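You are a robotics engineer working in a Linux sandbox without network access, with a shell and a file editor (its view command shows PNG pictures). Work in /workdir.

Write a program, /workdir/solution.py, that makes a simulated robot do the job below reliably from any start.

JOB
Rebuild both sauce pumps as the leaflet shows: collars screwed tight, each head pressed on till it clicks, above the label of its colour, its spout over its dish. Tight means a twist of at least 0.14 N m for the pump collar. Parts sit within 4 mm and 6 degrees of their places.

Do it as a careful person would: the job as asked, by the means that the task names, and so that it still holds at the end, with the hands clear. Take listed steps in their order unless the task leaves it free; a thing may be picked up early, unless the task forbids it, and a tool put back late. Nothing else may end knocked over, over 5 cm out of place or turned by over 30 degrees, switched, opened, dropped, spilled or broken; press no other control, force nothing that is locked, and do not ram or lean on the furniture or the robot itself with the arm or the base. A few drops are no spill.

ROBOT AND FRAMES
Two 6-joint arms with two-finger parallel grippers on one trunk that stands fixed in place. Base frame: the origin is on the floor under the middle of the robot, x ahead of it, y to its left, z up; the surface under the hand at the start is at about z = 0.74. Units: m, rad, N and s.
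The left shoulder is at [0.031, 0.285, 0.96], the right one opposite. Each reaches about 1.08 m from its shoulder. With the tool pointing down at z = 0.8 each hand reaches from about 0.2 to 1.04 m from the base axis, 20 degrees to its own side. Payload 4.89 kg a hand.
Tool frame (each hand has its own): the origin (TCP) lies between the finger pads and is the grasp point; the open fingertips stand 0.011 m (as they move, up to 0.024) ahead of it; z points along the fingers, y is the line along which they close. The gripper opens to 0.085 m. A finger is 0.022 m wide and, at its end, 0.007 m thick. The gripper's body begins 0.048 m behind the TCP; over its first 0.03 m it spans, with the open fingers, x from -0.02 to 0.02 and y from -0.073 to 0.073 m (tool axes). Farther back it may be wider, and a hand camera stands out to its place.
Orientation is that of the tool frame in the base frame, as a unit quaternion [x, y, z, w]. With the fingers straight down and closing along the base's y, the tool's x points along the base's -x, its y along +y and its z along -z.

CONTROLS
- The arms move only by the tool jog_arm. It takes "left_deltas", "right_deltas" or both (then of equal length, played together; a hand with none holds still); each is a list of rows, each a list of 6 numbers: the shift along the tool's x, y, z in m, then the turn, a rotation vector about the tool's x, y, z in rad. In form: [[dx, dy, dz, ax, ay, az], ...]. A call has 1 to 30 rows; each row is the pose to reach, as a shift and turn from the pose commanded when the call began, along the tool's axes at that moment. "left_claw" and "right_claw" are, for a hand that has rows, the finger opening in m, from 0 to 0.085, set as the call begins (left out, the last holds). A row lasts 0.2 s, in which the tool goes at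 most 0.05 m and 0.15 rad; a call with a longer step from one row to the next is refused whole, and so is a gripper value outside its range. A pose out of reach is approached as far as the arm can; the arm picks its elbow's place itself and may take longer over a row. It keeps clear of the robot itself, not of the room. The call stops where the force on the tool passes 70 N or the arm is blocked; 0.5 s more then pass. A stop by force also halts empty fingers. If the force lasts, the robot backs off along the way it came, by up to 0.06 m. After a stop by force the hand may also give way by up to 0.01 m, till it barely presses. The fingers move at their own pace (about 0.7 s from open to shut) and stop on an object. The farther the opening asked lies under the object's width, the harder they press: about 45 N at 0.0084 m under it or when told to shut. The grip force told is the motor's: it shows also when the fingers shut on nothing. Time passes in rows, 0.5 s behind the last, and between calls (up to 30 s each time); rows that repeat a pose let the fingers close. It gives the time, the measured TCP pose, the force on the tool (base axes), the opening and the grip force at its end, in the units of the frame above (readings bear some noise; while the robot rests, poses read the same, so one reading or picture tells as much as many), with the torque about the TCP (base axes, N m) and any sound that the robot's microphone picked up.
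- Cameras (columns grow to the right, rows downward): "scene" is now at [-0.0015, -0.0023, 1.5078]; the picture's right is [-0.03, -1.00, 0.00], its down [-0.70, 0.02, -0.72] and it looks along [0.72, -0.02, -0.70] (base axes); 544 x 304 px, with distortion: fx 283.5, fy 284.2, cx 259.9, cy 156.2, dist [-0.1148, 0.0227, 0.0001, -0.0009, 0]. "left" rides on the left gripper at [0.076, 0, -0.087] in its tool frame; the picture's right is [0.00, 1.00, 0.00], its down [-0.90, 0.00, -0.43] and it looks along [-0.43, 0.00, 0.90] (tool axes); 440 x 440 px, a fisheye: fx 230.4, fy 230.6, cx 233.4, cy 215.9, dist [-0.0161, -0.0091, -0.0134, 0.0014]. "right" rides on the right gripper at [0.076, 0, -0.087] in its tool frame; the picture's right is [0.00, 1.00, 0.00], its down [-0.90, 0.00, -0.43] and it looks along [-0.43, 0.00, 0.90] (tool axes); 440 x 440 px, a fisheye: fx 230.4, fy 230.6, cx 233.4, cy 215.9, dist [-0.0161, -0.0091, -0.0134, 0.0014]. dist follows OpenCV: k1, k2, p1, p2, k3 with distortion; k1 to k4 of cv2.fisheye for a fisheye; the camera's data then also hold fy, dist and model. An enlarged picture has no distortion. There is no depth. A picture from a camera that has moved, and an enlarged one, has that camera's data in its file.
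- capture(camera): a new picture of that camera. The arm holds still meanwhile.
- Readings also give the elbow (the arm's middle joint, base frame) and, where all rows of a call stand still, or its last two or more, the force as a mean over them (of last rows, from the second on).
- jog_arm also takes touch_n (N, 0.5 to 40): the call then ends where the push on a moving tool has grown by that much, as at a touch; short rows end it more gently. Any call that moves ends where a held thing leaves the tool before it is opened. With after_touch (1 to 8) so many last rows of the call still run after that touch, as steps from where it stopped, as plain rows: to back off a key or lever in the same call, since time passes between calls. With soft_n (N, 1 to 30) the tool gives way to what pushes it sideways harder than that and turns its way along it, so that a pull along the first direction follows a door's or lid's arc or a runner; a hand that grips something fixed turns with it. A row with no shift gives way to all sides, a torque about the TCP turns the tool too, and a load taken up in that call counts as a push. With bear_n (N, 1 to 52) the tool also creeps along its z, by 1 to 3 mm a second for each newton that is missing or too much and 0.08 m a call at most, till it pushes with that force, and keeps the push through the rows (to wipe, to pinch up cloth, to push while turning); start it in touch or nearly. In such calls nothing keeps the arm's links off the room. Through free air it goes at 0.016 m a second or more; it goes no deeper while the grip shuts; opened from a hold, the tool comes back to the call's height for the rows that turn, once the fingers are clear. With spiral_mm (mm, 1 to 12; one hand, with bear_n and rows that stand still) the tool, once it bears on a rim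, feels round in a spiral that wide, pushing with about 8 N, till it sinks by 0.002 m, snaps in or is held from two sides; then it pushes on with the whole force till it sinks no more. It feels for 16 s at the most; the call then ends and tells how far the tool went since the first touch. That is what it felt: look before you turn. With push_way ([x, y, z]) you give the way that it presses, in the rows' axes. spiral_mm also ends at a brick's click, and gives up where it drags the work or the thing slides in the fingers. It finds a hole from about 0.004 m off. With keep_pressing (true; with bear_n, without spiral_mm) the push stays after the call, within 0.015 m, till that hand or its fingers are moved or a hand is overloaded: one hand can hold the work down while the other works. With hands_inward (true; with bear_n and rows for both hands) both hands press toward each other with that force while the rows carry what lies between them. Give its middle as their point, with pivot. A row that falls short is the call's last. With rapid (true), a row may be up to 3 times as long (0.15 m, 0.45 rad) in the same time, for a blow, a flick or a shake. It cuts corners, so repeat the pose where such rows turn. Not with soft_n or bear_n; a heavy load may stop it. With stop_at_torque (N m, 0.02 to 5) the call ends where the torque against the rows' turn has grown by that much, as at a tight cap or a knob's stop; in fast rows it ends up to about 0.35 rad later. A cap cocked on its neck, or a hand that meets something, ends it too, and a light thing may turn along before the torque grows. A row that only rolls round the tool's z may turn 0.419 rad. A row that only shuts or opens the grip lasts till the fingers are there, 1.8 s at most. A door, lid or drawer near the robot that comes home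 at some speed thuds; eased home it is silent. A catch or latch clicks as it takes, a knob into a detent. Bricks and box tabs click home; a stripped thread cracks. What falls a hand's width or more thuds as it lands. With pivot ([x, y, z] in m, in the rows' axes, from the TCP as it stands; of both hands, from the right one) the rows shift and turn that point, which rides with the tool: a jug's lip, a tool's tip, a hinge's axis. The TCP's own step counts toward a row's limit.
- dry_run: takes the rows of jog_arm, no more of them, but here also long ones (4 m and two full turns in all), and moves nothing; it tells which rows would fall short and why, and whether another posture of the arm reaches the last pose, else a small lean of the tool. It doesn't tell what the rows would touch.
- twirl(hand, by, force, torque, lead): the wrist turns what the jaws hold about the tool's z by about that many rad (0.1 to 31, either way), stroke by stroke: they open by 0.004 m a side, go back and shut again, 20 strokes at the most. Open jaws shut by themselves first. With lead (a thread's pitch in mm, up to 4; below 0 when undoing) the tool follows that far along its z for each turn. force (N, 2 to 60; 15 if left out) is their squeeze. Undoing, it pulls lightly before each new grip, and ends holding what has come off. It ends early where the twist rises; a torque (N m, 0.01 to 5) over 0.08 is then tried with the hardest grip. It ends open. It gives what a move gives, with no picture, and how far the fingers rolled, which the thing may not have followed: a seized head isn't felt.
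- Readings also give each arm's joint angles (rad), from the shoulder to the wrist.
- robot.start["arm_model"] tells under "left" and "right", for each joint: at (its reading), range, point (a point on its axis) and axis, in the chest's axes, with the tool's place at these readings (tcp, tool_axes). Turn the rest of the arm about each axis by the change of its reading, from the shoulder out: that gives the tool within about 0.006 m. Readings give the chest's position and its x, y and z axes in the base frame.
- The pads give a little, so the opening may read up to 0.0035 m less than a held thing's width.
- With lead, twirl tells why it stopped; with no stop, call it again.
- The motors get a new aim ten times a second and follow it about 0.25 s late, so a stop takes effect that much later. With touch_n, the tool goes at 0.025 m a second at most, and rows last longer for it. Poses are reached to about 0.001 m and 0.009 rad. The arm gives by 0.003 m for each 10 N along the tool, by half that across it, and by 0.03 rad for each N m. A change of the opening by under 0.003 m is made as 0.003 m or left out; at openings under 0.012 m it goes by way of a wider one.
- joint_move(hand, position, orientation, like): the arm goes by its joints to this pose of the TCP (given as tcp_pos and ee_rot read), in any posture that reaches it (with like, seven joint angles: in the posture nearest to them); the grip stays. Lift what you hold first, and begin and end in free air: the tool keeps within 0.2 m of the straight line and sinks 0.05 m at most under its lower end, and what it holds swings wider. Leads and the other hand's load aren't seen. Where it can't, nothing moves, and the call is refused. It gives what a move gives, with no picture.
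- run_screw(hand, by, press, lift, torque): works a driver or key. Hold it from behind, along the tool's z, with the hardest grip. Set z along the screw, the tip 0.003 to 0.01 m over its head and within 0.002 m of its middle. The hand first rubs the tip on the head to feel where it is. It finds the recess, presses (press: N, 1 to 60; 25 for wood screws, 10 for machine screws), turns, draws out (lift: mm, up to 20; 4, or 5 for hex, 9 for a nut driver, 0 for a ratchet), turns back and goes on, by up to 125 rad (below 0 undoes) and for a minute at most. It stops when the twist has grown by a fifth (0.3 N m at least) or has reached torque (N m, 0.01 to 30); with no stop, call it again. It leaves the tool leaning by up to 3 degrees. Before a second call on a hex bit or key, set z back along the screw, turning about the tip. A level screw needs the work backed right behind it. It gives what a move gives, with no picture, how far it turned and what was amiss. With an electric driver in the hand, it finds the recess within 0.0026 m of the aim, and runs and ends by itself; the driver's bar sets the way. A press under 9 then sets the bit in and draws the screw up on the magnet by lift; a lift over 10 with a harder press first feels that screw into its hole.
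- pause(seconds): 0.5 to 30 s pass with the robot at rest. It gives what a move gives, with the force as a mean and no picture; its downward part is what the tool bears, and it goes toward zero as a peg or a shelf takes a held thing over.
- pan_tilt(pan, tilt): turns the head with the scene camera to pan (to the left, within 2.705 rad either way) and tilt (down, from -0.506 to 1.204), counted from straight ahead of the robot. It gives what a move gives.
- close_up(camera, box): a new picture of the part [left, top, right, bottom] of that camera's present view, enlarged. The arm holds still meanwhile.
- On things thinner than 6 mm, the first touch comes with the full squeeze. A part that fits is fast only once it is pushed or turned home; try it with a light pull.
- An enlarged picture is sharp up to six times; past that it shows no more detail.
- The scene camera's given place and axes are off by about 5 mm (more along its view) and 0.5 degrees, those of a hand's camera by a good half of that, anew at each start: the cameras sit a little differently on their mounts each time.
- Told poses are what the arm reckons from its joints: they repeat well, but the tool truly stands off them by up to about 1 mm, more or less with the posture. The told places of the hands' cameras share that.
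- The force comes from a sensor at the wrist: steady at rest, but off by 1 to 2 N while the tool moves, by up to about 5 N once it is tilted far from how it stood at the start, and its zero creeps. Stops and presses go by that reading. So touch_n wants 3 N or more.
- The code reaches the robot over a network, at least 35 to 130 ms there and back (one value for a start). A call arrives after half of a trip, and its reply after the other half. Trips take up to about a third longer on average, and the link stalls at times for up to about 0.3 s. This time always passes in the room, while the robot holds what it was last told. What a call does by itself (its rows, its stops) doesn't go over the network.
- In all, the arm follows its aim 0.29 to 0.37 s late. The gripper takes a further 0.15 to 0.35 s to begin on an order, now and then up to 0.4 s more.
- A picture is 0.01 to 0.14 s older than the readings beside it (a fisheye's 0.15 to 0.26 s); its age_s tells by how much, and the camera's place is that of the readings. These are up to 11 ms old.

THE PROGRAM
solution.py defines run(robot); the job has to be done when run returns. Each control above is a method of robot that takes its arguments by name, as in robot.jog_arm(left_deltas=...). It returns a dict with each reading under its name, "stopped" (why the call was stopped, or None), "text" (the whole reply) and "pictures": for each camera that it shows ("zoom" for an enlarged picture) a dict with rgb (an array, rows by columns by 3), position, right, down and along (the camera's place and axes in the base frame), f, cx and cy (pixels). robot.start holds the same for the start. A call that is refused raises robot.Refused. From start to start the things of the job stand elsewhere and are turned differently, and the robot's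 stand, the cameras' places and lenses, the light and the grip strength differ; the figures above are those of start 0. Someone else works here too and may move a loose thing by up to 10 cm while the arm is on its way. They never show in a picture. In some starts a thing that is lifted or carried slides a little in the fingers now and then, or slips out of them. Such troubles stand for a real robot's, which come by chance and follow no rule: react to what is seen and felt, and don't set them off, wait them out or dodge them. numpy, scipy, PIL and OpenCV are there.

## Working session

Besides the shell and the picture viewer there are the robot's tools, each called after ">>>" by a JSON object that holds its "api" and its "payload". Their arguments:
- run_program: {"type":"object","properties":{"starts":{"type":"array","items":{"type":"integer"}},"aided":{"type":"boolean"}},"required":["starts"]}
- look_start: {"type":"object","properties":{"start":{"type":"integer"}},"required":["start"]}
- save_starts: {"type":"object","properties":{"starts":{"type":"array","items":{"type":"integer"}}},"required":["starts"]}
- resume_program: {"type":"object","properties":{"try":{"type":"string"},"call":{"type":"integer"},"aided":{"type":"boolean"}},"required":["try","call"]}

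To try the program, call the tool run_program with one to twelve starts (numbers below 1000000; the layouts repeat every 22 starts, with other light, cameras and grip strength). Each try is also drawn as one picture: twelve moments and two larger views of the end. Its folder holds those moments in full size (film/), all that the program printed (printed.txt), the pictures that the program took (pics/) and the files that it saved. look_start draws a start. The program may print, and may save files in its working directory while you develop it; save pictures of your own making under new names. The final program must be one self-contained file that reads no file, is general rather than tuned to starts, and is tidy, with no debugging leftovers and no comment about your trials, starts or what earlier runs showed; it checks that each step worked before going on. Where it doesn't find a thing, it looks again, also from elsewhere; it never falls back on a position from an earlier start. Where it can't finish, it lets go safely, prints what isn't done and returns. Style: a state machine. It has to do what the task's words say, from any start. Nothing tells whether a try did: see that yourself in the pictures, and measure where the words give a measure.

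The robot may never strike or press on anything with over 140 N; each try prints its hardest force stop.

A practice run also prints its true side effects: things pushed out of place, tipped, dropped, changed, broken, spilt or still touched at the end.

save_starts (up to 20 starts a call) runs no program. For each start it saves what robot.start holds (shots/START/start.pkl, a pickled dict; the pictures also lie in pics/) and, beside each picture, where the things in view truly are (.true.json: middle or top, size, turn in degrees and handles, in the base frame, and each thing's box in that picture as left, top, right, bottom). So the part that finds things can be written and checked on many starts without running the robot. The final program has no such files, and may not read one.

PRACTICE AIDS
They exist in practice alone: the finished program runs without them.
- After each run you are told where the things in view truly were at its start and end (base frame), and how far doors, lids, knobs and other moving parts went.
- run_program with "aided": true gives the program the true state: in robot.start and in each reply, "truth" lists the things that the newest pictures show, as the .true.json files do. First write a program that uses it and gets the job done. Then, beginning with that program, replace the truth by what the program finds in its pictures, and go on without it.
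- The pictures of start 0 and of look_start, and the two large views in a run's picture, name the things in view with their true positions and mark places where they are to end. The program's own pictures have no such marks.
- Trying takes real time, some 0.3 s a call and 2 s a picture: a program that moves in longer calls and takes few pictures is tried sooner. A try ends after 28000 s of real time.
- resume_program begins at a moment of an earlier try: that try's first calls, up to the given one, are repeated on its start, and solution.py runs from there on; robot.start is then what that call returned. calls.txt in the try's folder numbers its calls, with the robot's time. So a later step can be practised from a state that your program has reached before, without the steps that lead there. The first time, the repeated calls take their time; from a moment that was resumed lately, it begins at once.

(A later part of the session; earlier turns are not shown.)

```bash
cd /workdir && cat src/c_zgripper.py src/d_vision.py src/e_kinds.py
```

```text
# ---------------------------------------------------------------------------------------------
# The robot's body
# ---------------------------------------------------------------------------------------------

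WIDE_OPEN = 0.085
CAMERA_PITCH = math.asin(0.43)
CAMERA = pose((0.076, 0, -0.087)) @ turn_y(-CAMERA_PITCH) @ turn_z(math.pi / 2)
CAMERA_BODY = box((35, 112), (-26, 26), (-140, -76))

PAD_EDGES = np.concatenate([
    line((11.45, 43.9, -25), (11.45, 43.9, 6), 12), line((11.45, 49, -25), (11.45, 49, 6), 12),
    line((11.45, 44.5, -26.7), (11.45, 48.5, -26.7), 8), line((11.45, 44, 6.9), (11.45, 48.5, 6.9), 8),
    line((-10.55, 42.5, -25), (-10.55, 42.5, 3), 16), line((-10.55, 42.8, -26.65), (-10.55, 44, -26.65), 5),
    line((6.95, 56.3, -21), (6.95, 56.3, -11), 6), line((6.95, 53, 4.8), (6.95, 54.2, 4.8), 4),
    line((6.95, 45, -26.65), (6.95, 48, -26.65), 5)])
OPEN_PADS = Shape([tube(38, (-120, -80))], [PAD_EDGES, PAD_EDGES * [1, -1, 1, 1, -1, 1, 1]])


def fingertips(opening):
    """How far the fingertips stand ahead of the tool point."""
    return math.sqrt(0.0571 ** 2 - (opening / 2 - 0.0052) ** 2) - 0.0327


@functools.lru_cache(maxsize=None)
def fingers(opening):
    """The parts of the hand that its camera sees, in the tool frame."""
    half, tip = opening / 2 / MM, fingertips(opening) / MM
    return sum((box(x, sorted(side * value for value in y), z) for side in (1, -1) for x, y, z in (
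        ((-11, 11), (half, half + 7), (tip - 38, tip)),
        ((-8, 8), (half + 7, half + 14), (tip - 38, tip - 5)),
        ((-20, 20), (half + 1, half + 15), (tip - 52, tip - 35)),
        ((-20, 20), (half + 1, 55 + half / 2), (-85, tip - 44)))), box((-20, 20), (-38, 38), (-80, -48)))


@functools.lru_cache(maxsize=None)
def gripper(opening):
    """The hand without its camera, in the tool frame."""
    half, tip = opening / 2 / MM, fingertips(opening) / MM
    links = [box((-20, 20), sorted((side * max(0.0, half / 2 - 4), side * (half + 1))), (-85, tip - 44)) for side in (1, -1)]
    return sum(links, fingers(opening) + tube(44, (-305, -72)) + box((-63, -30), (-28, 28), (-130, -70)))


class Arm:
    """Closed-form inverse kinematics, elbow up. The left arm is the right one's mirror image."""

    def __init__(self, model, chest):
        point, axis = np.array(model["point"]), np.array(model["axis"])
        self.mirror = np.array([1.0, math.copysign(1.0, axis[0, 2]), 1.0])
        self.base = point[0] + chest
        self.range = np.array(model["range"])[[0, 1, 3, 4, 5, 6]] + (0.08, -0.08)
        self.upper = length(np.cross(point[3] - point[1], axis[1]))
        self.fore = length(np.cross(point[4] - point[3], axis[1]))
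        self.link = abs((point[6] - point[5]) @ axis[5])
        self.offset = abs((point[5] - point[0]) @ axis[1])
        self.hand = abs((np.array(model["tcp"]) - point[5]) @ axis[6])

    def solve(self, tool):
        """Joint angles for a tool pose. Beyond its reach the arm comes out stretched."""
        x, z = (tool[:3, 0] * self.mirror).tolist(), (tool[:3, 2] * self.mirror).tolist()
        wx, wy, wz = ((tool[:3, 3] - self.base - self.hand * tool[:3, 2]) * self.mirror).tolist()
        pan = math.atan2(wy, wx) - math.asin(self.offset / max(math.hypot(wx, wy), self.offset))
        c, s = math.cos(pan), math.sin(pan)
        bend = math.acos(min(1.0, max(-1.0, c * z[1] - s * z[0])))
        pitch = math.atan2(-c * z[0] - s * z[1], -z[2])
        link = (c * math.cos(pitch), s * math.cos(pitch), -math.sin(pitch))
        out, up = c * wx + s * wy - self.link * math.cos(pitch), wz - self.link * link[2]
        cosine = min(1.0, max(-1.0, (out ** 2 + up ** 2 - self.upper ** 2 - self.fore ** 2) / (2 * self.upper * self.fore)))
        elbow = math.acos(cosine)
        raised = math.atan2(out, up) - math.atan2(self.fore * math.sin(elbow), self.upper + self.fore * cosine)
        across = (link[1] * z[2] - link[2] * z[1], link[2] * z[0] - link[0] * z[2], link[0] * z[1] - link[1] * z[0])
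        roll = math.atan2(sum(a * b for a, b in zip(x, across)), -sum(a * b for a, b in zip(x, link)))
        return pan, raised, elbow, raised + elbow - pitch, bend, roll

    def strain(self, tool, elbow=0.3):
        """How awkward a tool pose is; infinite where the arm cannot or should not take it."""
        joints = self.solve(tool)
        if (not elbow <= joints[2] < 2.6 or not 0.5 < joints[4] < math.pi - 0.5 or tool[1, 3] * self.mirror[1] > 0.36
                or not all(low < angle < high for angle, (low, high) in zip(joints, self.range.tolist()))):
            return math.inf
        return max(0.0, 0.7 - joints[2]) + 0.03 * abs(joints[5]) + max(0.0, abs(joints[5]) - 2.6)

    def links(self, tool):
        """The wrist and the forearm."""
        pan, raised, elbow, flex = self.solve(tool)[:4]
        out = np.array([math.cos(pan), math.sin(pan), 0.0]) * self.mirror
        aside = np.array([-math.sin(pan), math.cos(pan), 0.0]) * self.mirror
        link = out * math.cos(raised + elbow - flex) - UP * math.sin(raised + elbow - flex)
        fore = out * math.sin(raised + elbow) + UP * math.cos(raised + elbow)
        middle = tool[:3, 3] - self.hand * tool[:3, 2] - self.link * link
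        frames = [frame(middle + 0.05 * link, aside, np.cross(link, aside), link),
                  frame(middle - 0.07 * aside, link, np.cross(aside, link), aside),
                  frame(middle - self.offset * aside - self.fore / 2 * fore, aside, np.cross(fore, aside), fore)]
        return Solids(frames, [(0.045, 0.045, 0.11), (0.048, 0.048, 0.125), (0.052, 0.052, self.fore / 2)], [True] * 3, [0] * 3)

    def line(self, start, goal, step=0.044, turn=0.135):
        """Poses along a straight move, rolled the way that keeps the last joint in its range."""
        swing = between(start[:3, 2], goal[:3, 2])
        swung = swing @ start
        swung[:3, 3] = goal[:3, 3]
        first = self.solve(start)[5]
        roll = (self.solve(goal)[5] - first - wrap(self.solve(swung)[5] - first)) * self.mirror[1]
        swing = rotation_vector(swing)
        count = max(1, math.ceil(max(length(goal[:3, 3] - start[:3, 3]) / step, math.hypot(length(swing), roll) / turn)))
        poses = []
        for share in np.arange(1, count + 1) / count:
            poses.append(pose(turn=swing * share) @ start @ turn_z(roll * share))
            poses[-1][:3, 3] = start[:3, 3] * (1 - share) + goal[:3, 3] * share
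        return poses
# ---------------------------------------------------------------------------------------------
# Fitting a shape's edges to pictures
# ---------------------------------------------------------------------------------------------

class View:
    """An enlarged picture with its camera pose and the solids that stand in its way."""

    def __init__(self, picture, camera, blockers=NOTHING):
        self.image = np.log(np.asarray(picture["rgb"], np.float32) + 12)
        self.focal = picture["f"]
        self.centre = np.array([picture["cx"], picture["cy"]]) - 0.5
        self.camera, self.eye, self.blockers = camera, camera[:3, 3], blockers

    def project(self, points):
        seen = local(self.camera, points)
        return (self.centre + self.focal * seen[..., :2] / np.maximum(seen[..., 2:], 1e-3)).astype(np.float32)

    def covers(self, points, border=4):
        pixels = self.project(points)
        return ((pixels > border) & (pixels < np.array(self.image.shape[1::-1]) - 1 - border)).all(axis=-1)

    def sample(self, image, points):
        """Values of an image at a two-dimensional array of points."""
        return cv2.remap(image, self.project(points), None, cv2.INTER_LINEAR, borderMode=cv2.BORDER_REPLICATE)

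    def outline(self, shape, at, around):
        """The shape's edge samples that this view shows: row numbers, points, tangents, normals."""
        centre, tangent, wire = place(at, shape.edges[:, :3]), shape.edges[:, 3:6] @ at[:3, :3].T, shape.edges[:, 6:]
        side = np.cross(tangent, self.eye - centre)
        apart = length(side)[:, None] + 1e-9
        sine = np.clip(wire / apart, -1, 1)
        normal = (side * np.sqrt(1 - sine ** 2) + np.cross(side, tangent) * sine) / apart
        point = centre + wire * normal
        rows = np.flatnonzero(self.covers(point) & (apart[:, 0] > 0.2 * length(self.eye - centre)))
        if len(rows):
            solids = shape.solids.moved(at).grown(-0.4 * MM) + (self.blockers + around).grown(1.2 * MM)
            rows = rows[~solids.hide(self.eye, point[rows])]
        return rows, point[rows], tangent[rows], normal[rows]


PROFILE = np.linspace(-1, 1, 41)


class Evidence:
    """The picture edges found across each visible edge sample of a shape at a guessed pose."""

    def __init__(self, shape, at, views, around, reach):
        parts = [self._measure(view, *view.outline(shape, at, around), reach) for view in views]
        parts = [part for part in parts if part is not None]
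        self.count = sum(len(part[0]) for part in parts)
        if self.count:
            self.rows, self.points, self.normals, self.pixel, self.offsets, self.strengths = map(np.concatenate, zip(*parts))

    @staticmethod
    def _measure(view, rows, points, tangents, normals, reach):
        if len(rows) < 6:
            return None
        pixel = local(view.camera, points)[:, 2] / view.focal
        step = np.maximum(reach, 5 * pixel) * (PROFILE[1] - PROFILE[0])
        spread = max(1.0, 0.8 * float(np.median(step / pixel)))
        image = cv2.GaussianBlur(view.image, (0, 0), 0.7 * spread)
        across = points[:, None] + normals[:, None] * (step[:, None] * PROFILE / (PROFILE[1] - PROFILE[0]))[..., None]
        along = tangents * (1.5 * spread * pixel)[:, None]
        before, middle, after = (view.sample(image, across + k * along[:, None]) for k in (-1, 0, 1))
        slope = length(np.gradient(before + middle + after, axis=1)) / 3 * (spread * pixel / step)[:, None]
        skew = length(after - before) / 3
        left, top, right = slope[:, :-2], slope[:, 1:-1], slope[:, 2:]
        power = np.maximum(top ** 2 - 2 * skew[:, 1:-1] ** 2, 0)
        strength = np.where((top > left) & (top >= right), power / (power + 0.025 ** 2), 0) * (0.6 + 0.4 * top / (top + 0.1))
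        shift = np.clip(0.5 * (right - left) / np.maximum(2 * top - left - right, 1e-9), -0.5, 0.5)
        offset = (np.arange(top.shape[1]) - top.shape[1] // 2 + shift) * step[:, None]
        best = np.argsort(-strength, axis=1)[:, :5]
        return rows, points, normals, pixel, np.take_along_axis(offset, best, 1), np.take_along_axis(strength, best, 1)

    def levers(self, pivot):
        """How far each sample moves across its edge for a shift and turn in the pivot's axes."""
        normals = self.normals @ pivot[:3, :3]
        return np.hstack([normals, np.cross(local(pivot, self.points), normals)])

    def support(self, moves, width):
        """For each sample and picture edge, how well they meet after the samples' moves."""
        return self.strengths * np.exp(-0.5 * ((moves[..., None] - self.offsets) / width[:, None]) ** 2)


class Fit:
    """The pose near a guess at which a shape's edges match the pictures best.

    The play gives the expected error of the guess: three shifts and three turns in the axes of
    the pivot. The match is the share of the visible edges that the pictures confirm, in the
    direction where it is least. The score is that share over all edges, and lower where little
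    of the shape is in view.
    """

    def __init__(self, shape, guess, views, play, pivot=None, around=NOTHING, reach=6 * MM):
        pivot = guess if pivot is None else pivot
        play, change = np.asarray(play, float), np.zeros(6)
        random = np.random.default_rng(0)
        self.pose, self.match, self.score, self.count = guess, 0.0, 0.0, 0
        for span in (reach, reach / 2, 1.5 * MM, 1.5 * MM):
            seen = Evidence(shape, self.pose, views, around, span)
            if seen.count < 12:
                return
            moved = pivot @ pose(change[:3] * play[:3])
            levers = seen.levers(moved) * play
            step = np.zeros(6)
            if span > 2 * MM:
                step = self._explore(seen, levers, change, span, random)
            for width in span * np.array([0.2, 0.2, 0.14, 0.14, 0.1, 0.1]):
                step = self._settle(seen, levers, change, step, np.maximum(width, 0.9 * seen.pixel))
            change = change + step
            self.pose = rigid(pivot @ pose(change[:3] * play[:3], change[3:] * play[3:]) @ inverse(pivot) @ guess)
        self.count = seen.count
        width = np.maximum(0.35 * MM, 0.7 * seen.pixel)
        hits, *misses = seen.support(levers @ step + np.array([[0], [-4], [-3], [3], [4]]) * width, width).max(axis=2)
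        hits -= 0.6 * np.mean(misses, axis=0)
        across = np.linalg.svd(seen.normals, full_matrices=False)[2][:2]
        facing = (seen.normals @ across.T @ circle(1 / MM, 0, 16)[:8, :2].T) ** 4
        weakest = ((hits @ facing + 4 * hits.mean()) / (facing.sum(axis=0) + 4)).min()
        self.match = float(weakest) * min(1.0, seen.count / 30)
        self.score = float(hits.mean()) * min(1.0, seen.count / 30) * min(1.0, seen.count / (0.5 * len(shape.edges)))

    @staticmethod
    def _explore(seen, levers, change, span, random):
        """A random search that narrows round its best trials."""
        width = np.maximum(0.18 * span, seen.pixel)
        scale = np.minimum(1.2, 0.45 * span / (np.sqrt((levers ** 2).mean(axis=0)) * 1.4 + 1e-9))
        table = seen.support(PROFILE[:, None] * span, width).max(axis=2)
        best = np.zeros((1, 6))
        for shrink in (1.0, 0.4, 0.2):
            trials = np.vstack([best, best[random.integers(len(best), size=500)] + random.normal(size=(500, 6)) * scale * shrink])
            cells = np.clip(np.rint((trials @ levers.T / span + 1) * (len(PROFILE) // 2)), 0, len(PROFILE) - 1).astype(int)
            merit = table[cells, np.arange(seen.count)].mean(axis=1) - 0.004 * ((trials + change) ** 2).sum(axis=1)
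            best = trials[np.argsort(-merit)[:12]]
        return best[0]

    @staticmethod
    def _settle(seen, levers, change, step, width):
        """One round of robust least squares."""
        support = seen.support(levers @ step, width)
        total = support.sum(axis=1)
        aim = (support * seen.offsets).sum(axis=1) / (total + 1e-9)
        weight = total / (total + 0.3) * np.minimum(total, 1) / width ** 2 * min(1.0, 30 / seen.count)
        return np.linalg.solve(levers.T * weight @ levers + np.eye(6), levers.T @ (weight * aim) - change)
# ---------------------------------------------------------------------------------------------
# The things on the table
# ---------------------------------------------------------------------------------------------

TABLE = 0.74


class Kind:
    """A sort of thing: its shape, how many there are, and the ways it can rest.

    Each rest is a turn from the upright, with the period of the headings that look different.
    The deck is a level face that parts can lie on: its middle and half its size, in millimetres.
    """

    def __init__(self, name, shape, number, period, tipped=(), facing=0.0, sway=0.02, deck=None):
        self.name, self.shape, self.number, self.period, self.sway, self.deck = name, shape, number, period, sway, deck
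        self.rests = [(lift(-shape.solids.moved(turn).bottom()) @ turn, cycle)
                      for turn, cycle in [(turn_z(facing), period), *tipped]]
        self.centre = (shape.skin.min(axis=0) + shape.skin.max(axis=0)) / 2
        self.radius = length(shape.skin - self.centre).max()


class Thing:
    def __init__(self, kind, at, score):
        self.kind, self.shape, self.pose, self.score = kind, kind.shape, at, score

    def solids(self):
        return self.shape.solids.moved(self.pose)

    def skin(self):
        return place(self.pose, self.shape.skin)

    def centre(self):
        return place(self.pose, self.kind.centre)

    def deck(self):
        """The corners of the thing's deck."""
        middle, half = self.kind.deck
        return place(self.pose, (middle + np.array([(1, 1, 0), (-1, 1, 0), (-1, -1, 0), (1, -1, 0)]) * (*half, 0)) * MM)


def solids_of(things, near, radius):
    return sum((thing.solids() for thing in things if length(thing.centre() - near) < radius + thing.kind.radius), NOTHING)


ROUND, QUARTER, HALF, FULL = 0.0, math.pi / 2, math.pi, 2 * math.pi
HEAD_RESTS = [(turn_y(1.3), FULL), (turn_y(-1.3), FULL), (turn_y(HALF), FULL)]
KINDS = {kind.name: kind for kind in (
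    Kind("stand", STAND, 1, FULL, sway=0.003, deck=((0, -67, 12), (112, 36))),
    Kind("leaflet", LEAFLET, 1, QUARTER, facing=-0.75 * math.pi, sway=0.003),
    Kind("left rack", RACKS[0], 1, FULL, sway=0.003, deck=((0, 0, 8), (62, 102))),
    Kind("right rack", RACKS[1], 1, FULL, sway=0.003, deck=((0, 0, 8), (62, 102))),
    Kind("lid", LID, 2, HALF, deck=((0, 0, 10.8), (52, 64))),
    Kind("red head", RED_HEAD, 1, FULL, HEAD_RESTS, sway=0.08),
    Kind("barrel", BARREL, 2, QUARTER, [(turn_y(1.54), FULL), (turn_y(HALF), QUARTER)]),
    Kind("cream head", CREAM_HEAD, 1, FULL, HEAD_RESTS, sway=0.08),
    Kind("dish", DISH, 2, ROUND, [(turn_y(HALF), ROUND)]),
    Kind("collar", COLLAR, 2, ROUND, [(turn_y(HALF), ROUND), (turn_y(QUARTER), FULL)]),
    Kind("piston", PISTON, 2, ROUND, [(turn_y(1.64), FULL)]),
    Kind("spring", SPRING, 2, ROUND, [(turn_y(QUARTER), HALF)]),
    Kind("ball", BALL, 2, ROUND, sway=0.0),
)}


def is_upright(at):
    return lean(at) < 0.6


def is_upside_down(at):
    return lean(at) > 2.3
```

```bash
cd /workdir && cat src/f_search.py src/h_rig.py dev/tail.py
```

```text
# ---------------------------------------------------------------------------------------------
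# Searching the table
# ---------------------------------------------------------------------------------------------

CHANNELS = ("edge 0", "edge 45", "edge 90", "edge 135", "blue", "dark", "light", "red", "wiry", "spot", "glint")
CELL, LAYER = 2 * MM, 4 * MM
FARTHEST = 1.2
SURE = 0.46


class Overhead:
    """A view redrawn as seen straight down from its eye, with one value per channel and cell."""

    def __init__(self, view):
        corners = np.array([(u, v, view.focal) for u in (0, 440) for v in (0, 440)]) - [*view.centre, 0]
        rays = corners @ view.camera[:3, :3].T
        self.eye, self.height = view.eye, view.eye[2] - TABLE
        ground = view.eye[:2] + np.clip(rays[:, :2] / np.maximum(-rays[:, 2:], 1e-6), -1.6, 1.6) * self.height
        self.low = ground.min(axis=0)
        xs, ys = (np.arange(low, high, CELL / 2) for low, high in zip(self.low, ground.max(axis=0)))
        points = np.stack(np.broadcast_arrays(xs[:, None], ys[None], TABLE), axis=-1)
        smooth = 0.3 * CELL * view.focal / self.height
        image = view.sample(cv2.GaussianBlur(view.image, (0, 0), smooth), points)
        valid = view.covers(points) & ~self._blocked(view, points)
        warmth = image[..., 0] - image[..., 2]
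        blue = np.median(image[valid & (warmth < np.percentile(warmth[valid], 5) + 0.2)], axis=0)
        warmth, brightness = warmth - (blue[0] - blue[2]), image.mean(axis=2) - blue.mean()
        gx, gy = np.gradient(cv2.GaussianBlur(image, (0, 0), 0.7), axis=(0, 1))
        power = (gx ** 2 + gy ** 2).sum(axis=2)
        ridge = power / (cv2.dilate(power, np.ones((3, 3))) + 0.03 ** 2)
        cos, sin = (cv2.GaussianBlur(part.sum(axis=2) * ridge / (power + 1e-9), (0, 0), 1.1) * 1.8
                    for part in (gy ** 2 - gx ** 2, -2 * gx * gy))
        ground_colour = cv2.medianBlur((image * 45).astype(np.uint8), 35) / np.float32(45)
        neutral = np.minimum(ramp(warmth, 0.1, 0.28), ramp(warmth, 0.95, 0.7))
        channels = [cos, sin, -cos, -sin, ramp(warmth, 0.2, 0.1), np.minimum(neutral, ramp(brightness, 0.0, -0.2)),
                    np.minimum(neutral, ramp(brightness, -0.2, 0.05)), ramp(warmth, 0.6, 0.9),
                    ramp(cv2.GaussianBlur(np.minimum(np.sqrt(power), 0.12), (0, 0), 2.5), 0.02, 0.07),
                    ramp(length(cv2.GaussianBlur(image, (0, 0), 2) - ground_colour), 0.05, 0.2),
                    ramp(cv2.dilate(brightness - cv2.medianBlur(brightness, 5), np.ones((5, 5))), 0.04, 0.16)]
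        self.values = (np.clip(np.dstack(channels), -1, 1) * 100 * valid[..., None]).astype(np.int8)
        self.valid = valid.astype(np.int8)

    @staticmethod
    def _blocked(view, points):
        coarse = points[::6, ::6]
        hidden = view.blockers.grown(2 * MM).hide(view.eye, coarse.reshape(-1, 3)).reshape(coarse.shape[:2])
        return np.kron(hidden, np.ones((6, 6), bool))[:points.shape[0], :points.shape[1]]

    def cells(self, axis, coordinates, height):
        """Which of the coordinates, at a height over the table, fall on which rows or columns."""
        spread = (coordinates - self.eye[axis]) * self.height / max(self.height - height, 1e-3)
        index = np.rint((self.eye[axis] + spread - self.low[axis]) / (CELL / 2)).astype(int)
        inside = np.flatnonzero((index >= 0) & (index < self.valid.shape[axis]))
        return (slice(inside[0], inside[-1] + 1) if len(inside) else slice(0, 0)), index[inside]


def ramp(values, low, high):
    return np.clip((values - low) * (2 / (high - low)) - 1, -1, 1)


class Search:
    """Finds things in a set of views: templates on stacked layers propose, edge fits decide."""

    def __init__(self, views, low, high):
        self.views, self.overheads = views, [Overhead(view) for view in views]
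        self.xs, self.ys = (np.arange(a, b, CELL) for a, b in zip(low, high))
        self.layers = {}

    def layer(self, level):
        if level not in self.layers:
            total = np.zeros((len(self.xs), len(self.ys), len(CHANNELS)), np.int16)
            count = np.zeros(total.shape[:2], np.int16)
            for overhead in self.overheads:
                (rows, i), (columns, j) = overhead.cells(0, self.xs, level * LAYER), overhead.cells(1, self.ys, level * LAYER)
                total[rows, columns] += overhead.values[i][:, j]
                count[rows, columns] += overhead.valid[i][:, j]
            self.layers[level] = np.moveaxis((total / (count[..., None] + np.float32(0.2))).astype(np.int8), 2, 0).copy()
        return self.layers[level]

    def marks(self, shape, rest):
        """Points of a resting shape that show from above: colour marks, then level edges with their bearings."""
        above = View({"rgb": np.zeros((440, 440, 3)), "f": 2000, "cx": 220, "cy": 220}, lift(3.0) @ POINTING_DOWN)
        _, points, tangents, _ = above.outline(shape, rest, NOTHING)
        level = np.abs(tangents[:, 2]) < 0.4
        stride = 1 + level.sum() // 90
        coloured = [(point, CHANNELS.index(name)) for name, points in shape.colours.items() for point in place(rest, points)]
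        return coloured, points[level][::stride], np.arctan2(tangents[level, 1], tangents[level, 0])[::stride]

    def footprint(self, clouds, margin):
        """The cells that lie under any of the clouds of points, grown or shrunk by a margin."""
        mask = np.zeros((len(self.xs), len(self.ys)), np.uint8)
        for cloud in clouds:
            cells = (cloud[:, 1::-1] - (self.ys[0], self.xs[0])) / CELL
            cv2.fillConvexPoly(mask, cv2.convexHull(cells.astype(np.int32)), 1)
        return (cv2.dilate if margin > 0 else cv2.erode)(mask, np.ones((1 + 2 * round(abs(margin) / CELL),) * 2)) > 0

    def propose(self, kind, rest, period, allowed, number):
        """The best few poses for one way of resting, with their merits."""
        coloured, points, bearings = self.marks(kind.shape, rest)
        anchor, anchor_channel = coloured[0]
        stride = 2 if kind.radius > 0.075 else 1
        likely = allowed & (self.layer(round(anchor[2] / LAYER))[anchor_channel] > (-30 if period else -101))
        cells = np.argwhere(likely[::stride, ::stride]) * stride
        angles = np.linspace(0, period, max(1, round(period * kind.radius / (1.5 * CELL * stride))), endpoint=False)
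        marks = [(point, np.full(len(angles), channel), 0.3 / len(coloured)) for point, channel in coloured]
        marks += [(point, np.rint((bearing + angles) / (math.pi / 4)).astype(int) % 4, 0.7 / len(points))
                  for point, bearing in zip(points, bearings)]
        shares = 1 + len(cells) * len(angles) // 500000
        i, j, k, merit = map(np.concatenate, zip(*(self.sift(cells[share::shares], angles, anchor, marks, 4000 // shares)
                                                   for share in range(shares))))
        found = []
        while len(found) < number and len(merit):
            best = merit.argmax()
            at = pose((self.xs[i[best]], self.ys[j[best]], 0)) @ turn_z(angles[k[best]]) @ pose((*-anchor[:2], TABLE))
            found.append(Thing(kind, at @ rest, float(merit[best])))
            keep = ((np.hypot(i - i[best], j - j[best]) > 5 * stride)
                    | (np.abs(wrap(angles[k] - angles[k[best]], max(period, QUARTER))) > 0.5))
            i, j, k, merit = i[keep], j[keep], k[keep], merit[keep]
        return found

    def sift(self, cells, angles, anchor, marks, enough):
        """Try the marks one by one on all cells and angles, and drop the worse candidates on the way."""
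        i, j = np.repeat(cells.T, len(angles), axis=1)
        k, merit = np.tile(np.arange(len(angles)), len(cells)), np.zeros(len(i), np.float32)
        for done, index in enumerate(np.random.default_rng(0).permutation(len(marks)), 1):
            point, channels, weight = marks[index]
            offset = np.rint(np.exp(1j * angles) * complex(*(point - anchor)[:2]) / CELL)
            rows = np.clip(i + offset.real.astype(int)[k], 0, len(self.xs) - 1)
            columns = np.clip(j + offset.imag.astype(int)[k], 0, len(self.ys) - 1)
            merit += self.layer(round(point[2] / LAYER))[channels[k], rows, columns] * np.float32(weight / 100)
            if done % 8 == 0 and len(merit) > enough:
                keep = np.argpartition(-merit, len(merit) // 4)[:len(merit) // 4]
                i, j, k, merit = i[keep], j[keep], k[keep], merit[keep]
        return i, j, k, merit

    def table_top(self):
        """The outline of the blue table top."""
        blue = cv2.morphologyEx((self.layer(0)[CHANNELS.index("blue")] > 30).astype(np.uint8), cv2.MORPH_OPEN, np.ones((7, 7)))
        labels = cv2.connectedComponents(blue)[1]
        sizes = np.bincount(labels[labels > 0])
        cells = cv2.convexHull(np.argwhere(sizes[labels] > sizes.max() / 10).astype(np.int32))[:, 0]
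        return cells * CELL + (self.xs[0], self.ys[0])

    def levels(self, kind, known, top, fallen):
        """The heights at which to look for a kind, each with its cells and the decks that it stands for."""
        large = [thing.skin() for thing in known if thing.kind.radius > 0.075 and "rack" not in thing.kind.name]
        reach = self.footprint([top], 0.025) & (self.xs < (2.0 if kind.radius > 0.1 else FARTHEST))[:, None]
        free = reach & ~self.footprint(large, -0.008)
        racks = [thing.deck() for thing in known if "rack" in thing.kind.name]
        levels = [(0.0, free, []), (8 * MM, free & self.footprint(racks, 0.04), racks)]
        for deck in (thing.deck() for thing in known if fallen and thing.kind.name in ("stand", "lid")):
            levels.append((deck[:, 2].mean() - TABLE, self.footprint([deck], 0.03), [deck]))
        return levels

    def find(self, kind, known, number, world):
        """Up to that many things of a kind, best first, that take no known thing's place."""
        fallen = kind in world.fallen
        levels = self.levels(kind, known, world.top, fallen)
        proposals = [Thing(kind, at, None) for at in world.hints(kind)] if fallen else []
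        candidates, found = [], []
        for rest, period in (rest for rest in kind.rests if fallen or not is_upside_down(rest[0])):
            for height, allowed, decks in levels:
                proposals += [thing for thing in self.propose(kind, lift(height) @ rest, period, allowed, 20)
                              if inset(world.top, thing.centre()) > -5 * MM and fits_in(thing, known)
                              and (share_on(thing, decks) > 0.05 if decks else share_on(thing, levels[1][2]) < 0.7)
                              ][:2 + number if height < 0.01 else 1]
            while proposals:
                thing = proposals.pop()
                views = [view for view in self.views if view.covers(thing.skin()[::7]).mean() > 0.3]
                fit = locate(thing, views, known, 3 * MM, loose=fallen)
                score = fit.score if thing.score is None else (fit.score + thing.score) / 2
                candidates.append(Thing(kind, fit.pose, score + world.trust(thing)))
            found = []
            for thing in sorted(candidates, key=lambda thing: -thing.score):
                if len(found) < number and fits_in(thing, known + found):
                    found.append(thing)
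            if len(found) == number and found[-1].score > SURE and not fallen:
                break
        return found


def inset(outline, point):
    """How far a point lies inside an outline, seen from above."""
    return cv2.pointPolygonTest(outline[:, :2].astype(np.float32), (float(point[0]), float(point[1])), True)


def share_on(thing, decks):
    """How much of a thing's foot is over one of the decks."""
    skin = thing.skin()
    foot = skin[skin[:, 2] < skin[:, 2].min() + 2 * MM]
    foot = foot[::1 + len(foot) // 40]
    return max((np.mean([inset(deck, point) > -2 * MM for point in foot]) for deck in decks), default=0.0)


def fits_in(thing, others):
    """Whether a thing would stand there without running through the others."""
    near = solids_of(others, thing.centre(), thing.kind.radius)
    return (near.distance(place(thing.pose, thing.shape.core)) < 0).mean() < 0.08


def fit_kind(kind, guess, views, *setting):
    """The best fit from a guess. A barrel's flange and a spring's wire are tried in several turns."""
    twists = (0.0, 0.2, -0.2) if kind.name == "barrel" and abs(guess[2, 2]) > 0.8 else (0.0,)
    close = views and all(length(view.eye - guess[:3, 3]) < 0.3 for view in views)
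    shapes = COILS if kind.name == "spring" and close else [kind.shape]
    fits = [Fit(shape, guess @ turn_z(twist), views, *setting) for shape in shapes for twist in twists]
    return max(fits, key=lambda fit: fit.score)


def locate(thing, views, others, play, rise=1.5 * MM, loose=False):
    """Fit a thing that rests on something, from near its known pose; a loose one may also lean on something."""
    kind, centre = thing.kind, thing.centre()
    spin = 0.0 if kind.period == ROUND and abs(thing.pose[2, 2]) > 0.8 else min(0.15, 1.5 * play / kind.radius)
    pivot = pose((centre[0], centre[1], thing.solids().bottom()))
    around = solids_of([other for other in others if other is not thing], centre, kind.radius + 0.1)
    fit = fit_kind(kind, thing.pose, views, (play, play, rise, kind.sway, kind.sway, spin), pivot, around, 2 * play)
    if loose and kind.sway:
        leaning = fit_kind(kind, thing.pose, views, (play, play, 4 * MM, 0.2, 0.2, spin), pose(centre), around, 3 * play)
        return leaning if leaning.score > fit.score + 0.06 else fit
    return fit
# ---------------------------------------------------------------------------------------------
# Moving and looking
# ---------------------------------------------------------------------------------------------

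class Trouble(Exception):
    """A step did not work out."""


class Hand:
    """One arm with its gripper and camera. The load is what it holds, in the tool frame."""

    def __init__(self, robot, name):
        self.robot, self.name, self.side = robot, name, 1 if name == "left" else -1
        self.arm = Arm(robot.start["arm_model"][name], np.array(robot.start["chest position"]))
        self.lens = robot.start["pictures"][name]
        self.read(robot.start)
        self.mount = inverse(self.tool) @ camera_pose(self.lens)
        self.told_mounts = [self.mount]
        self.load = NOTHING

    def read(self, reply):
        self.tool = pose(reply[f"{self.name}_tcp_pos"], Rotation.from_quat(reply[f"{self.name}_ee_rot"]).as_rotvec())
        self.force = np.array(reply[f"{self.name}_contact_force"])
        self.width = reply[f"{self.name}_grip_width"]

    def fingers(self):
        return fingers(round(max(self.width, 0.0), 3))

    def body(self):
        return gripper(round(max(self.width, 0.0), 3)) + CAMERA_BODY + self.load

    def is_at(self, goal):
        error = inverse(self.tool) @ goal
        return length(error[:3, 3]) < 4 * MM and length(rotation_vector(error)) < 0.03

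    def path(self, corners, step=0.044, turn=0.135):
        """Rows through the corners. Sharp ones and the last are repeated, so that the arm does not cut them."""
        stops, poses = [self.tool, *corners], []
        legs = unit(np.diff([stop[:3, 3] for stop in stops + stops[-1:]], axis=0))
        for start, goal, leg, next_leg in zip(stops, corners, legs, legs[1:]):
            poses += self.arm.line(start, goal, step, turn) + [goal] * bool(leg @ next_leg < 0.85)
        return poses

    def move(self, *corners):
        """Move through free air."""
        for way in (corners, corners[-1:]):
            stopped = jog({self: self.path(way) + [way[-1]]})["stopped"]
            if stopped:
                raise Trouble(f"the {self.name} arm was stopped: {stopped}")
            if self.is_at(corners[-1]):
                return
        raise Trouble(f"the {self.name} arm fell short of its goal")

    def feel(self, *corners, force=6.0):
        """Move slowly; True if something is touched on the way."""
        return bool(jog({self: self.path(corners, 0.01, 0.05)}, touch_n=force)["stopped"])

    def set_opening(self, opening):
        return jog({self: [self.tool]}, **{f"{self.name}_claw": min(opening, WIDE_OPEN)})

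    def picture(self, points, margin):
        """An enlarged picture of the points with a margin round them."""
        seen = local(self.tool @ self.mount, points)
        angles = np.arctan2(length(seen[:, :2]), seen[:, 2])[:, None] * unit(seen[:, :2])
        pixels = np.clip(self.lens["f"] * angles + (self.lens["cx"], self.lens["cy"]), 0, 440)
        half = np.ptp(pixels, axis=0).max() / 2 + self.lens["f"] * math.atan(margin / length(seen).mean())
        half = min(max(half, 37), 170)
        middle = np.clip((pixels.min(axis=0) + pixels.max(axis=0)) / 2, half, 440 - half)
        picture = self.robot.close_up(camera=self.name, box=[*(middle - half).tolist(), *(middle + half).tolist()])["pictures"]["zoom"]
        self.told_mounts.append(inverse(self.tool) @ camera_pose(picture))
        self.tool = camera_pose(picture) @ inverse(np.mean(self.told_mounts, axis=0))
        return picture

    def look(self, points, margin=10 * MM):
        picture = self.picture(points, margin)
        return View(picture, self.tool @ self.mount, self.fingers().moved(self.tool))


def camera_pose(picture):
    return rigid(frame(picture["position"], picture["right"], picture["down"], picture["along"]))


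def jog(paths, **options):
    """Take each hand through its list of poses, until the lists end or the robot stops."""
    count = max(len(path) for path in paths.values())
    for first in range(0, count, 30):
        rows = {}
        for hand, path in paths.items():
            steps = [inverse(hand.tool) @ at for at in (path + path[-1:] * count)[first:min(count, first + 30)]]
            rows[f"{hand.name}_deltas"] = [[*step[:3, 3].tolist(), *rotation_vector(step).tolist()] for step in steps]
        reply = hand.robot.jog_arm(**rows, **options)
        for hand in paths:
            hand.read(reply)
        if reply["stopped"]:
            break
    return reply


def park_pose(hand):
    return pose((0.45, 0.62 * hand.side, 1.12)) @ POINTING_DOWN


def survey_stops(hand, round_number):
    """Points on the table and the tool poses that look at them; each round uses other places."""
    dx, dy = 0.03 * math.sin(2.2 * round_number), 0.05 * math.sin(1.3 * round_number)
    across = np.array([0.27, 0.09, -0.09, -0.27]) + 0.35 * hand.side + dy
    stops = []
    for x, distance, slant, row in ((0.69, 0.39, 0.175, across), (0.99, 0.44, 0.52, across[::-1])):
        for y in row:
            target = np.array([x + dx, y, TABLE])
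            tool = turn_y(CAMERA_PITCH - slant - 0.26) @ POINTING_DOWN
            eye = target + distance * np.array([-math.sin(slant), 0, math.cos(slant)])
            stops.append((target, pose(eye - place(tool, CAMERA[:3, 3])) @ tool))
    return stops


# ===== development only: logging =====
import time as _time, pickle as _pickle, traceback as _tb
_LOG=open('log.txt','w'); _FITS=[]; _S={'t':0.0,'n':0,'pic':0,'state':'','job':None,'truth':[]}; _T0=_time.time()
def _v(a,k=1,d=1): return '['+' '.join('%.*f'%(d,x*k) for x in np.ravel(a))+']'
def _log(*a): _LOG.write(' '.join(map(str,a))+'\n'); _LOG.flush()
class _Robot:
    def __init__(s,r): s._r=r; s.start=r.start; s.Refused=r.Refused
    def __getattr__(s,name):
        def call(**kw):
            r=getattr(s._r,name)(**kw); _S['n']+=1; _S['t']=r.get('time_s',_S['t'])
            if name=='close_up':
                _S['pic']+=1; r['pictures']['zoom']['num']=_S['n']
            if r.get('truth'):
                _S['truth']=r['truth']
                if _S['state']=='survey' and name=='close_up':
                    for t in r['truth']: _S['seen'][t['name'],tuple(np.round(t['centre'],2))]=t
            if name!='close_up':
                h=kw.get('hand') or ('left' if 'left_deltas' in kw else 'right'); o={k:v for k,v in kw.items() if 'deltas' not in k and k!='rapid'}
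                extra=[l[:110] for l in r['text'].split('\n') if any(w in l for w in('heard','reach','other arm','rolled','strokes','short','since'))]
                if _S['state'] not in('survey','calibrate') or extra or r['stopped']:
                  _log('      #%d %.0fs %s %s n%d'%(_S['n'],_S['t'],name[:5],h[0],len(kw.get(h+'_deltas',[]))),o or '',_v(r[h+'_tcp_pos'],1000),'F',_v(r[h+'_contact_force']),'T',_v(r[h+'_wrist_torque'],1,2),'w%.1f'%(r[h+'_grip_width']*1000),(r['stopped'] or '')[:60],extra or '')
            return r
        return call
_vi=View.__init__
def _vinit(s,picture,*a,**k): _vi(s,picture,*a,**k); s.num=picture.get('num'); s.rgb=picture['rgb']
View.__init__=_vinit
_NAMES={id(k.shape):n for n,k in KINDS.items()}; _NAMES[id(OPEN_PADS)]='pads'
_TN={'dish':'drip dish','lid':'pump lid','barrel':'pump barrel','ball':'valve ball','spring':'pump spring','piston':'pump piston','collar':'pump collar','red head':'red pump head','cream head':'cream pump head','stand':'twin pump stand'}
_TC={'dish':(0,0,8.5),'lid':(0,0,13),'barrel':(0,0,61),'ball':(0,0,8),'spring':(0,0,25),'piston':(0,0,44.5),'collar':(0,0,8.5),'red head':(0,-42,23),'cream head':(0,-42,23),'stand':(0,0,52.5)}
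_PICS={}
_OPT=eval('''@OPT@''')
_fi=Fit.__init__
def _finit(s,shape,guess,views,play,pivot=None,around=NOTHING,reach=6*MM):
    _fi(s,shape,guess,views,play,pivot,around,reach)
    if _S['state']=='survey' : return
    n=_NAMES[id(shape)]; pv=guess if pivot is None else pivot; d=inverse(pv)@s.pose@inverse(guess)@pv; e=''
    if n in _TN:
        c=place(s.pose,np.array(_TC[n])*MM); T=[t for t in _S['truth'] if t['name']==_TN[n]]
        if T:
            t=min(T,key=lambda t:length(c-t['centre'])); e='err'+_v(c-t['centre'],1000)+' yaw %.1f/%s tilt %.1f/%s'%(math.degrees(heading(s.pose)),t['yaw'],math.degrees(lean(s.pose)),t.get('tilt',0))
    _log('    fit%d %s %s m%.2f n%d'%(len(_FITS),n,[v.num for v in views],s.match,s.count),'d',_v(d[:3,3],1000),_v(rotation_vector(d),57.3),'at',_v(s.pose[:3,3]-(0,0,TABLE),1000),e)
    for v in views:
        if v.num not in _PICS: _PICS[v.num]=cv2.imencode('.png',np.asarray(v.rgb,np.uint8))[1]
    _FITS.append(dict(name=n,state=_S['state'],guess=guess,play=play,pivot=pivot,around=vars(around),reach=reach,pose=s.pose,match=s.match,count=s.count,
        views=[dict(num=v.num,f=v.focal,centre=v.centre,camera=v.camera,blockers=vars(v.blockers)) for v in views],truth=_S['truth']))
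Fit.__init__=_finit
def _wrapstate(name):
    f=getattr(Job,name)
    def g(s):
        _S['state']=name; p=s.plan; _S['seen']={} if name=='survey' else _S.get('seen')
        _log('%s %.0fs (real %.0f)'%(name.upper(),_S['t'],_time.time()-_T0), '' if not p or name not in('approach','recover') else '%s %s pitch %.0f at %s -> %s %s cost %.2f'%(p.thing.kind.name,p.hand,math.degrees(p.grasp.pitch),_v(p.thing.pose[:3,3],1000,0),p.seat,_v(p.goal[:3,3],1000,0),p.cost))
        try: r=f(s)
        except Exception as e: _log('  !! TROUBLE',repr(e)); raise
        if name=='tighten' and _OPT.get('strip'):
            h=s.hand; h.move(h.tool@lift(.05))
            for tq in (.3,.4,.55,.75,1.0): h.read(s.robot.twirl(hand=h.name,by=3.0,force=15.0,torque=tq,lead=3.0))
            h.move(backed(h.tool))
        if name=='survey':
            mine=[(_TN[t.kind.name],place(t.pose,np.array(_TC[t.kind.name])*MM),t) for t in s.world.things if t.kind.name in _TN]
            true=[t for t in _S['seen'].values() if t['name'] in _TN.values()]
            same=lambda m,t: m[0]==t['name'] and length(m[1]-t['centre'])<.012
            _log('  found:','; '.join('%s %s %.2f%s'%(m[2].kind.name,_v(m[1],1000,0),m[2].score,' FALSE' if true and not any(same(m,t) for t in true) else ' lying') for m in mine if m[2] not in s.world.seated() and (lean(m[2].pose)>.5 or true and not any(same(m,t) for t in true))),
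                 '| true:','; '.join('%s %s tilt %s%s'%(t['name'],_v(t['centre'],1000,0),t.get('tilt',0),'' if any(same(m,t) for m in mine) else ' MISSED') for t in true if t.get('tilt',0)>8 or not any(same(m,t) for m in mine)))
            _S.setdefault('truths',[]).append(true)
            _S.setdefault('worlds',[]).append(([(t.kind.name,t.pose,t.score) for t in s.world.things],s.world.top))
        return r
    setattr(Job,name,g)
for _s in State:
    if _s is not State.DONE: _wrapstate(_s.name.lower())
_sinit=Search.__init__
def _search_init(s,views,*a):
    _S.setdefault('surveys',[]).append([dict(num=v.num,f=v.focal,centre=v.centre,camera=v.camera,blockers=vars(v.blockers)) for v in views])
    for v in views: _PICS[v.num]=cv2.imencode('.png',np.asarray(v.rgb,np.uint8))[1]
    _sinit(s,views,*a)
Search.__init__=_search_init
import random as _random
_mv=Hand.move
def _move(s,*corners):
    job=_S['job']
    if job.taken and _S['state']=='carry' and job.plan.seat and _random.random()<_OPT.get('drop',0) and _S.get('drops',0)<_OPT.get('most',6):
        path=s.path(corners); k=_random.randrange(len(path)); _S['drops']=_S.get('drops',0)+1
        if k>2: jog({s:path[:k-2]})
        jog({s:path[max(0,k-2):k+2]},**{s.name+'_claw':job.plan.grasp.opening})
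        _log('  DROP',job.plan.thing.kind.name,_v(job.held_pose()[:3,3]-(0,0,TABLE),1000,0),'stand-rel',_v(local(job.world.stand.pose,job.held_pose()[:3,3]),1000,0))
        s.set_opening(0.0)
        raise Trouble('practice drop of '+job.plan.thing.kind.name)
    return _mv(s,*corners)
Hand.move=_move
def run(robot):
    try: _S['job']=Job(_Robot(robot)); _S['job'].run()
    except Exception: _log(_tb.format_exc()); print(_tb.format_exc()[-700:])
    print('sim %.0f s, real %.0f s, %d calls, %d pics'%(_S['t'],_time.time()-_T0,_S['n'],_S['pic']))
    _pickle.dump(dict(fits=_FITS,pics=_PICS,surveys=_S.get('surveys'),worlds=_S.get('worlds'),truths=_S.get('truths')),open('fits.pkl','wb'))
```

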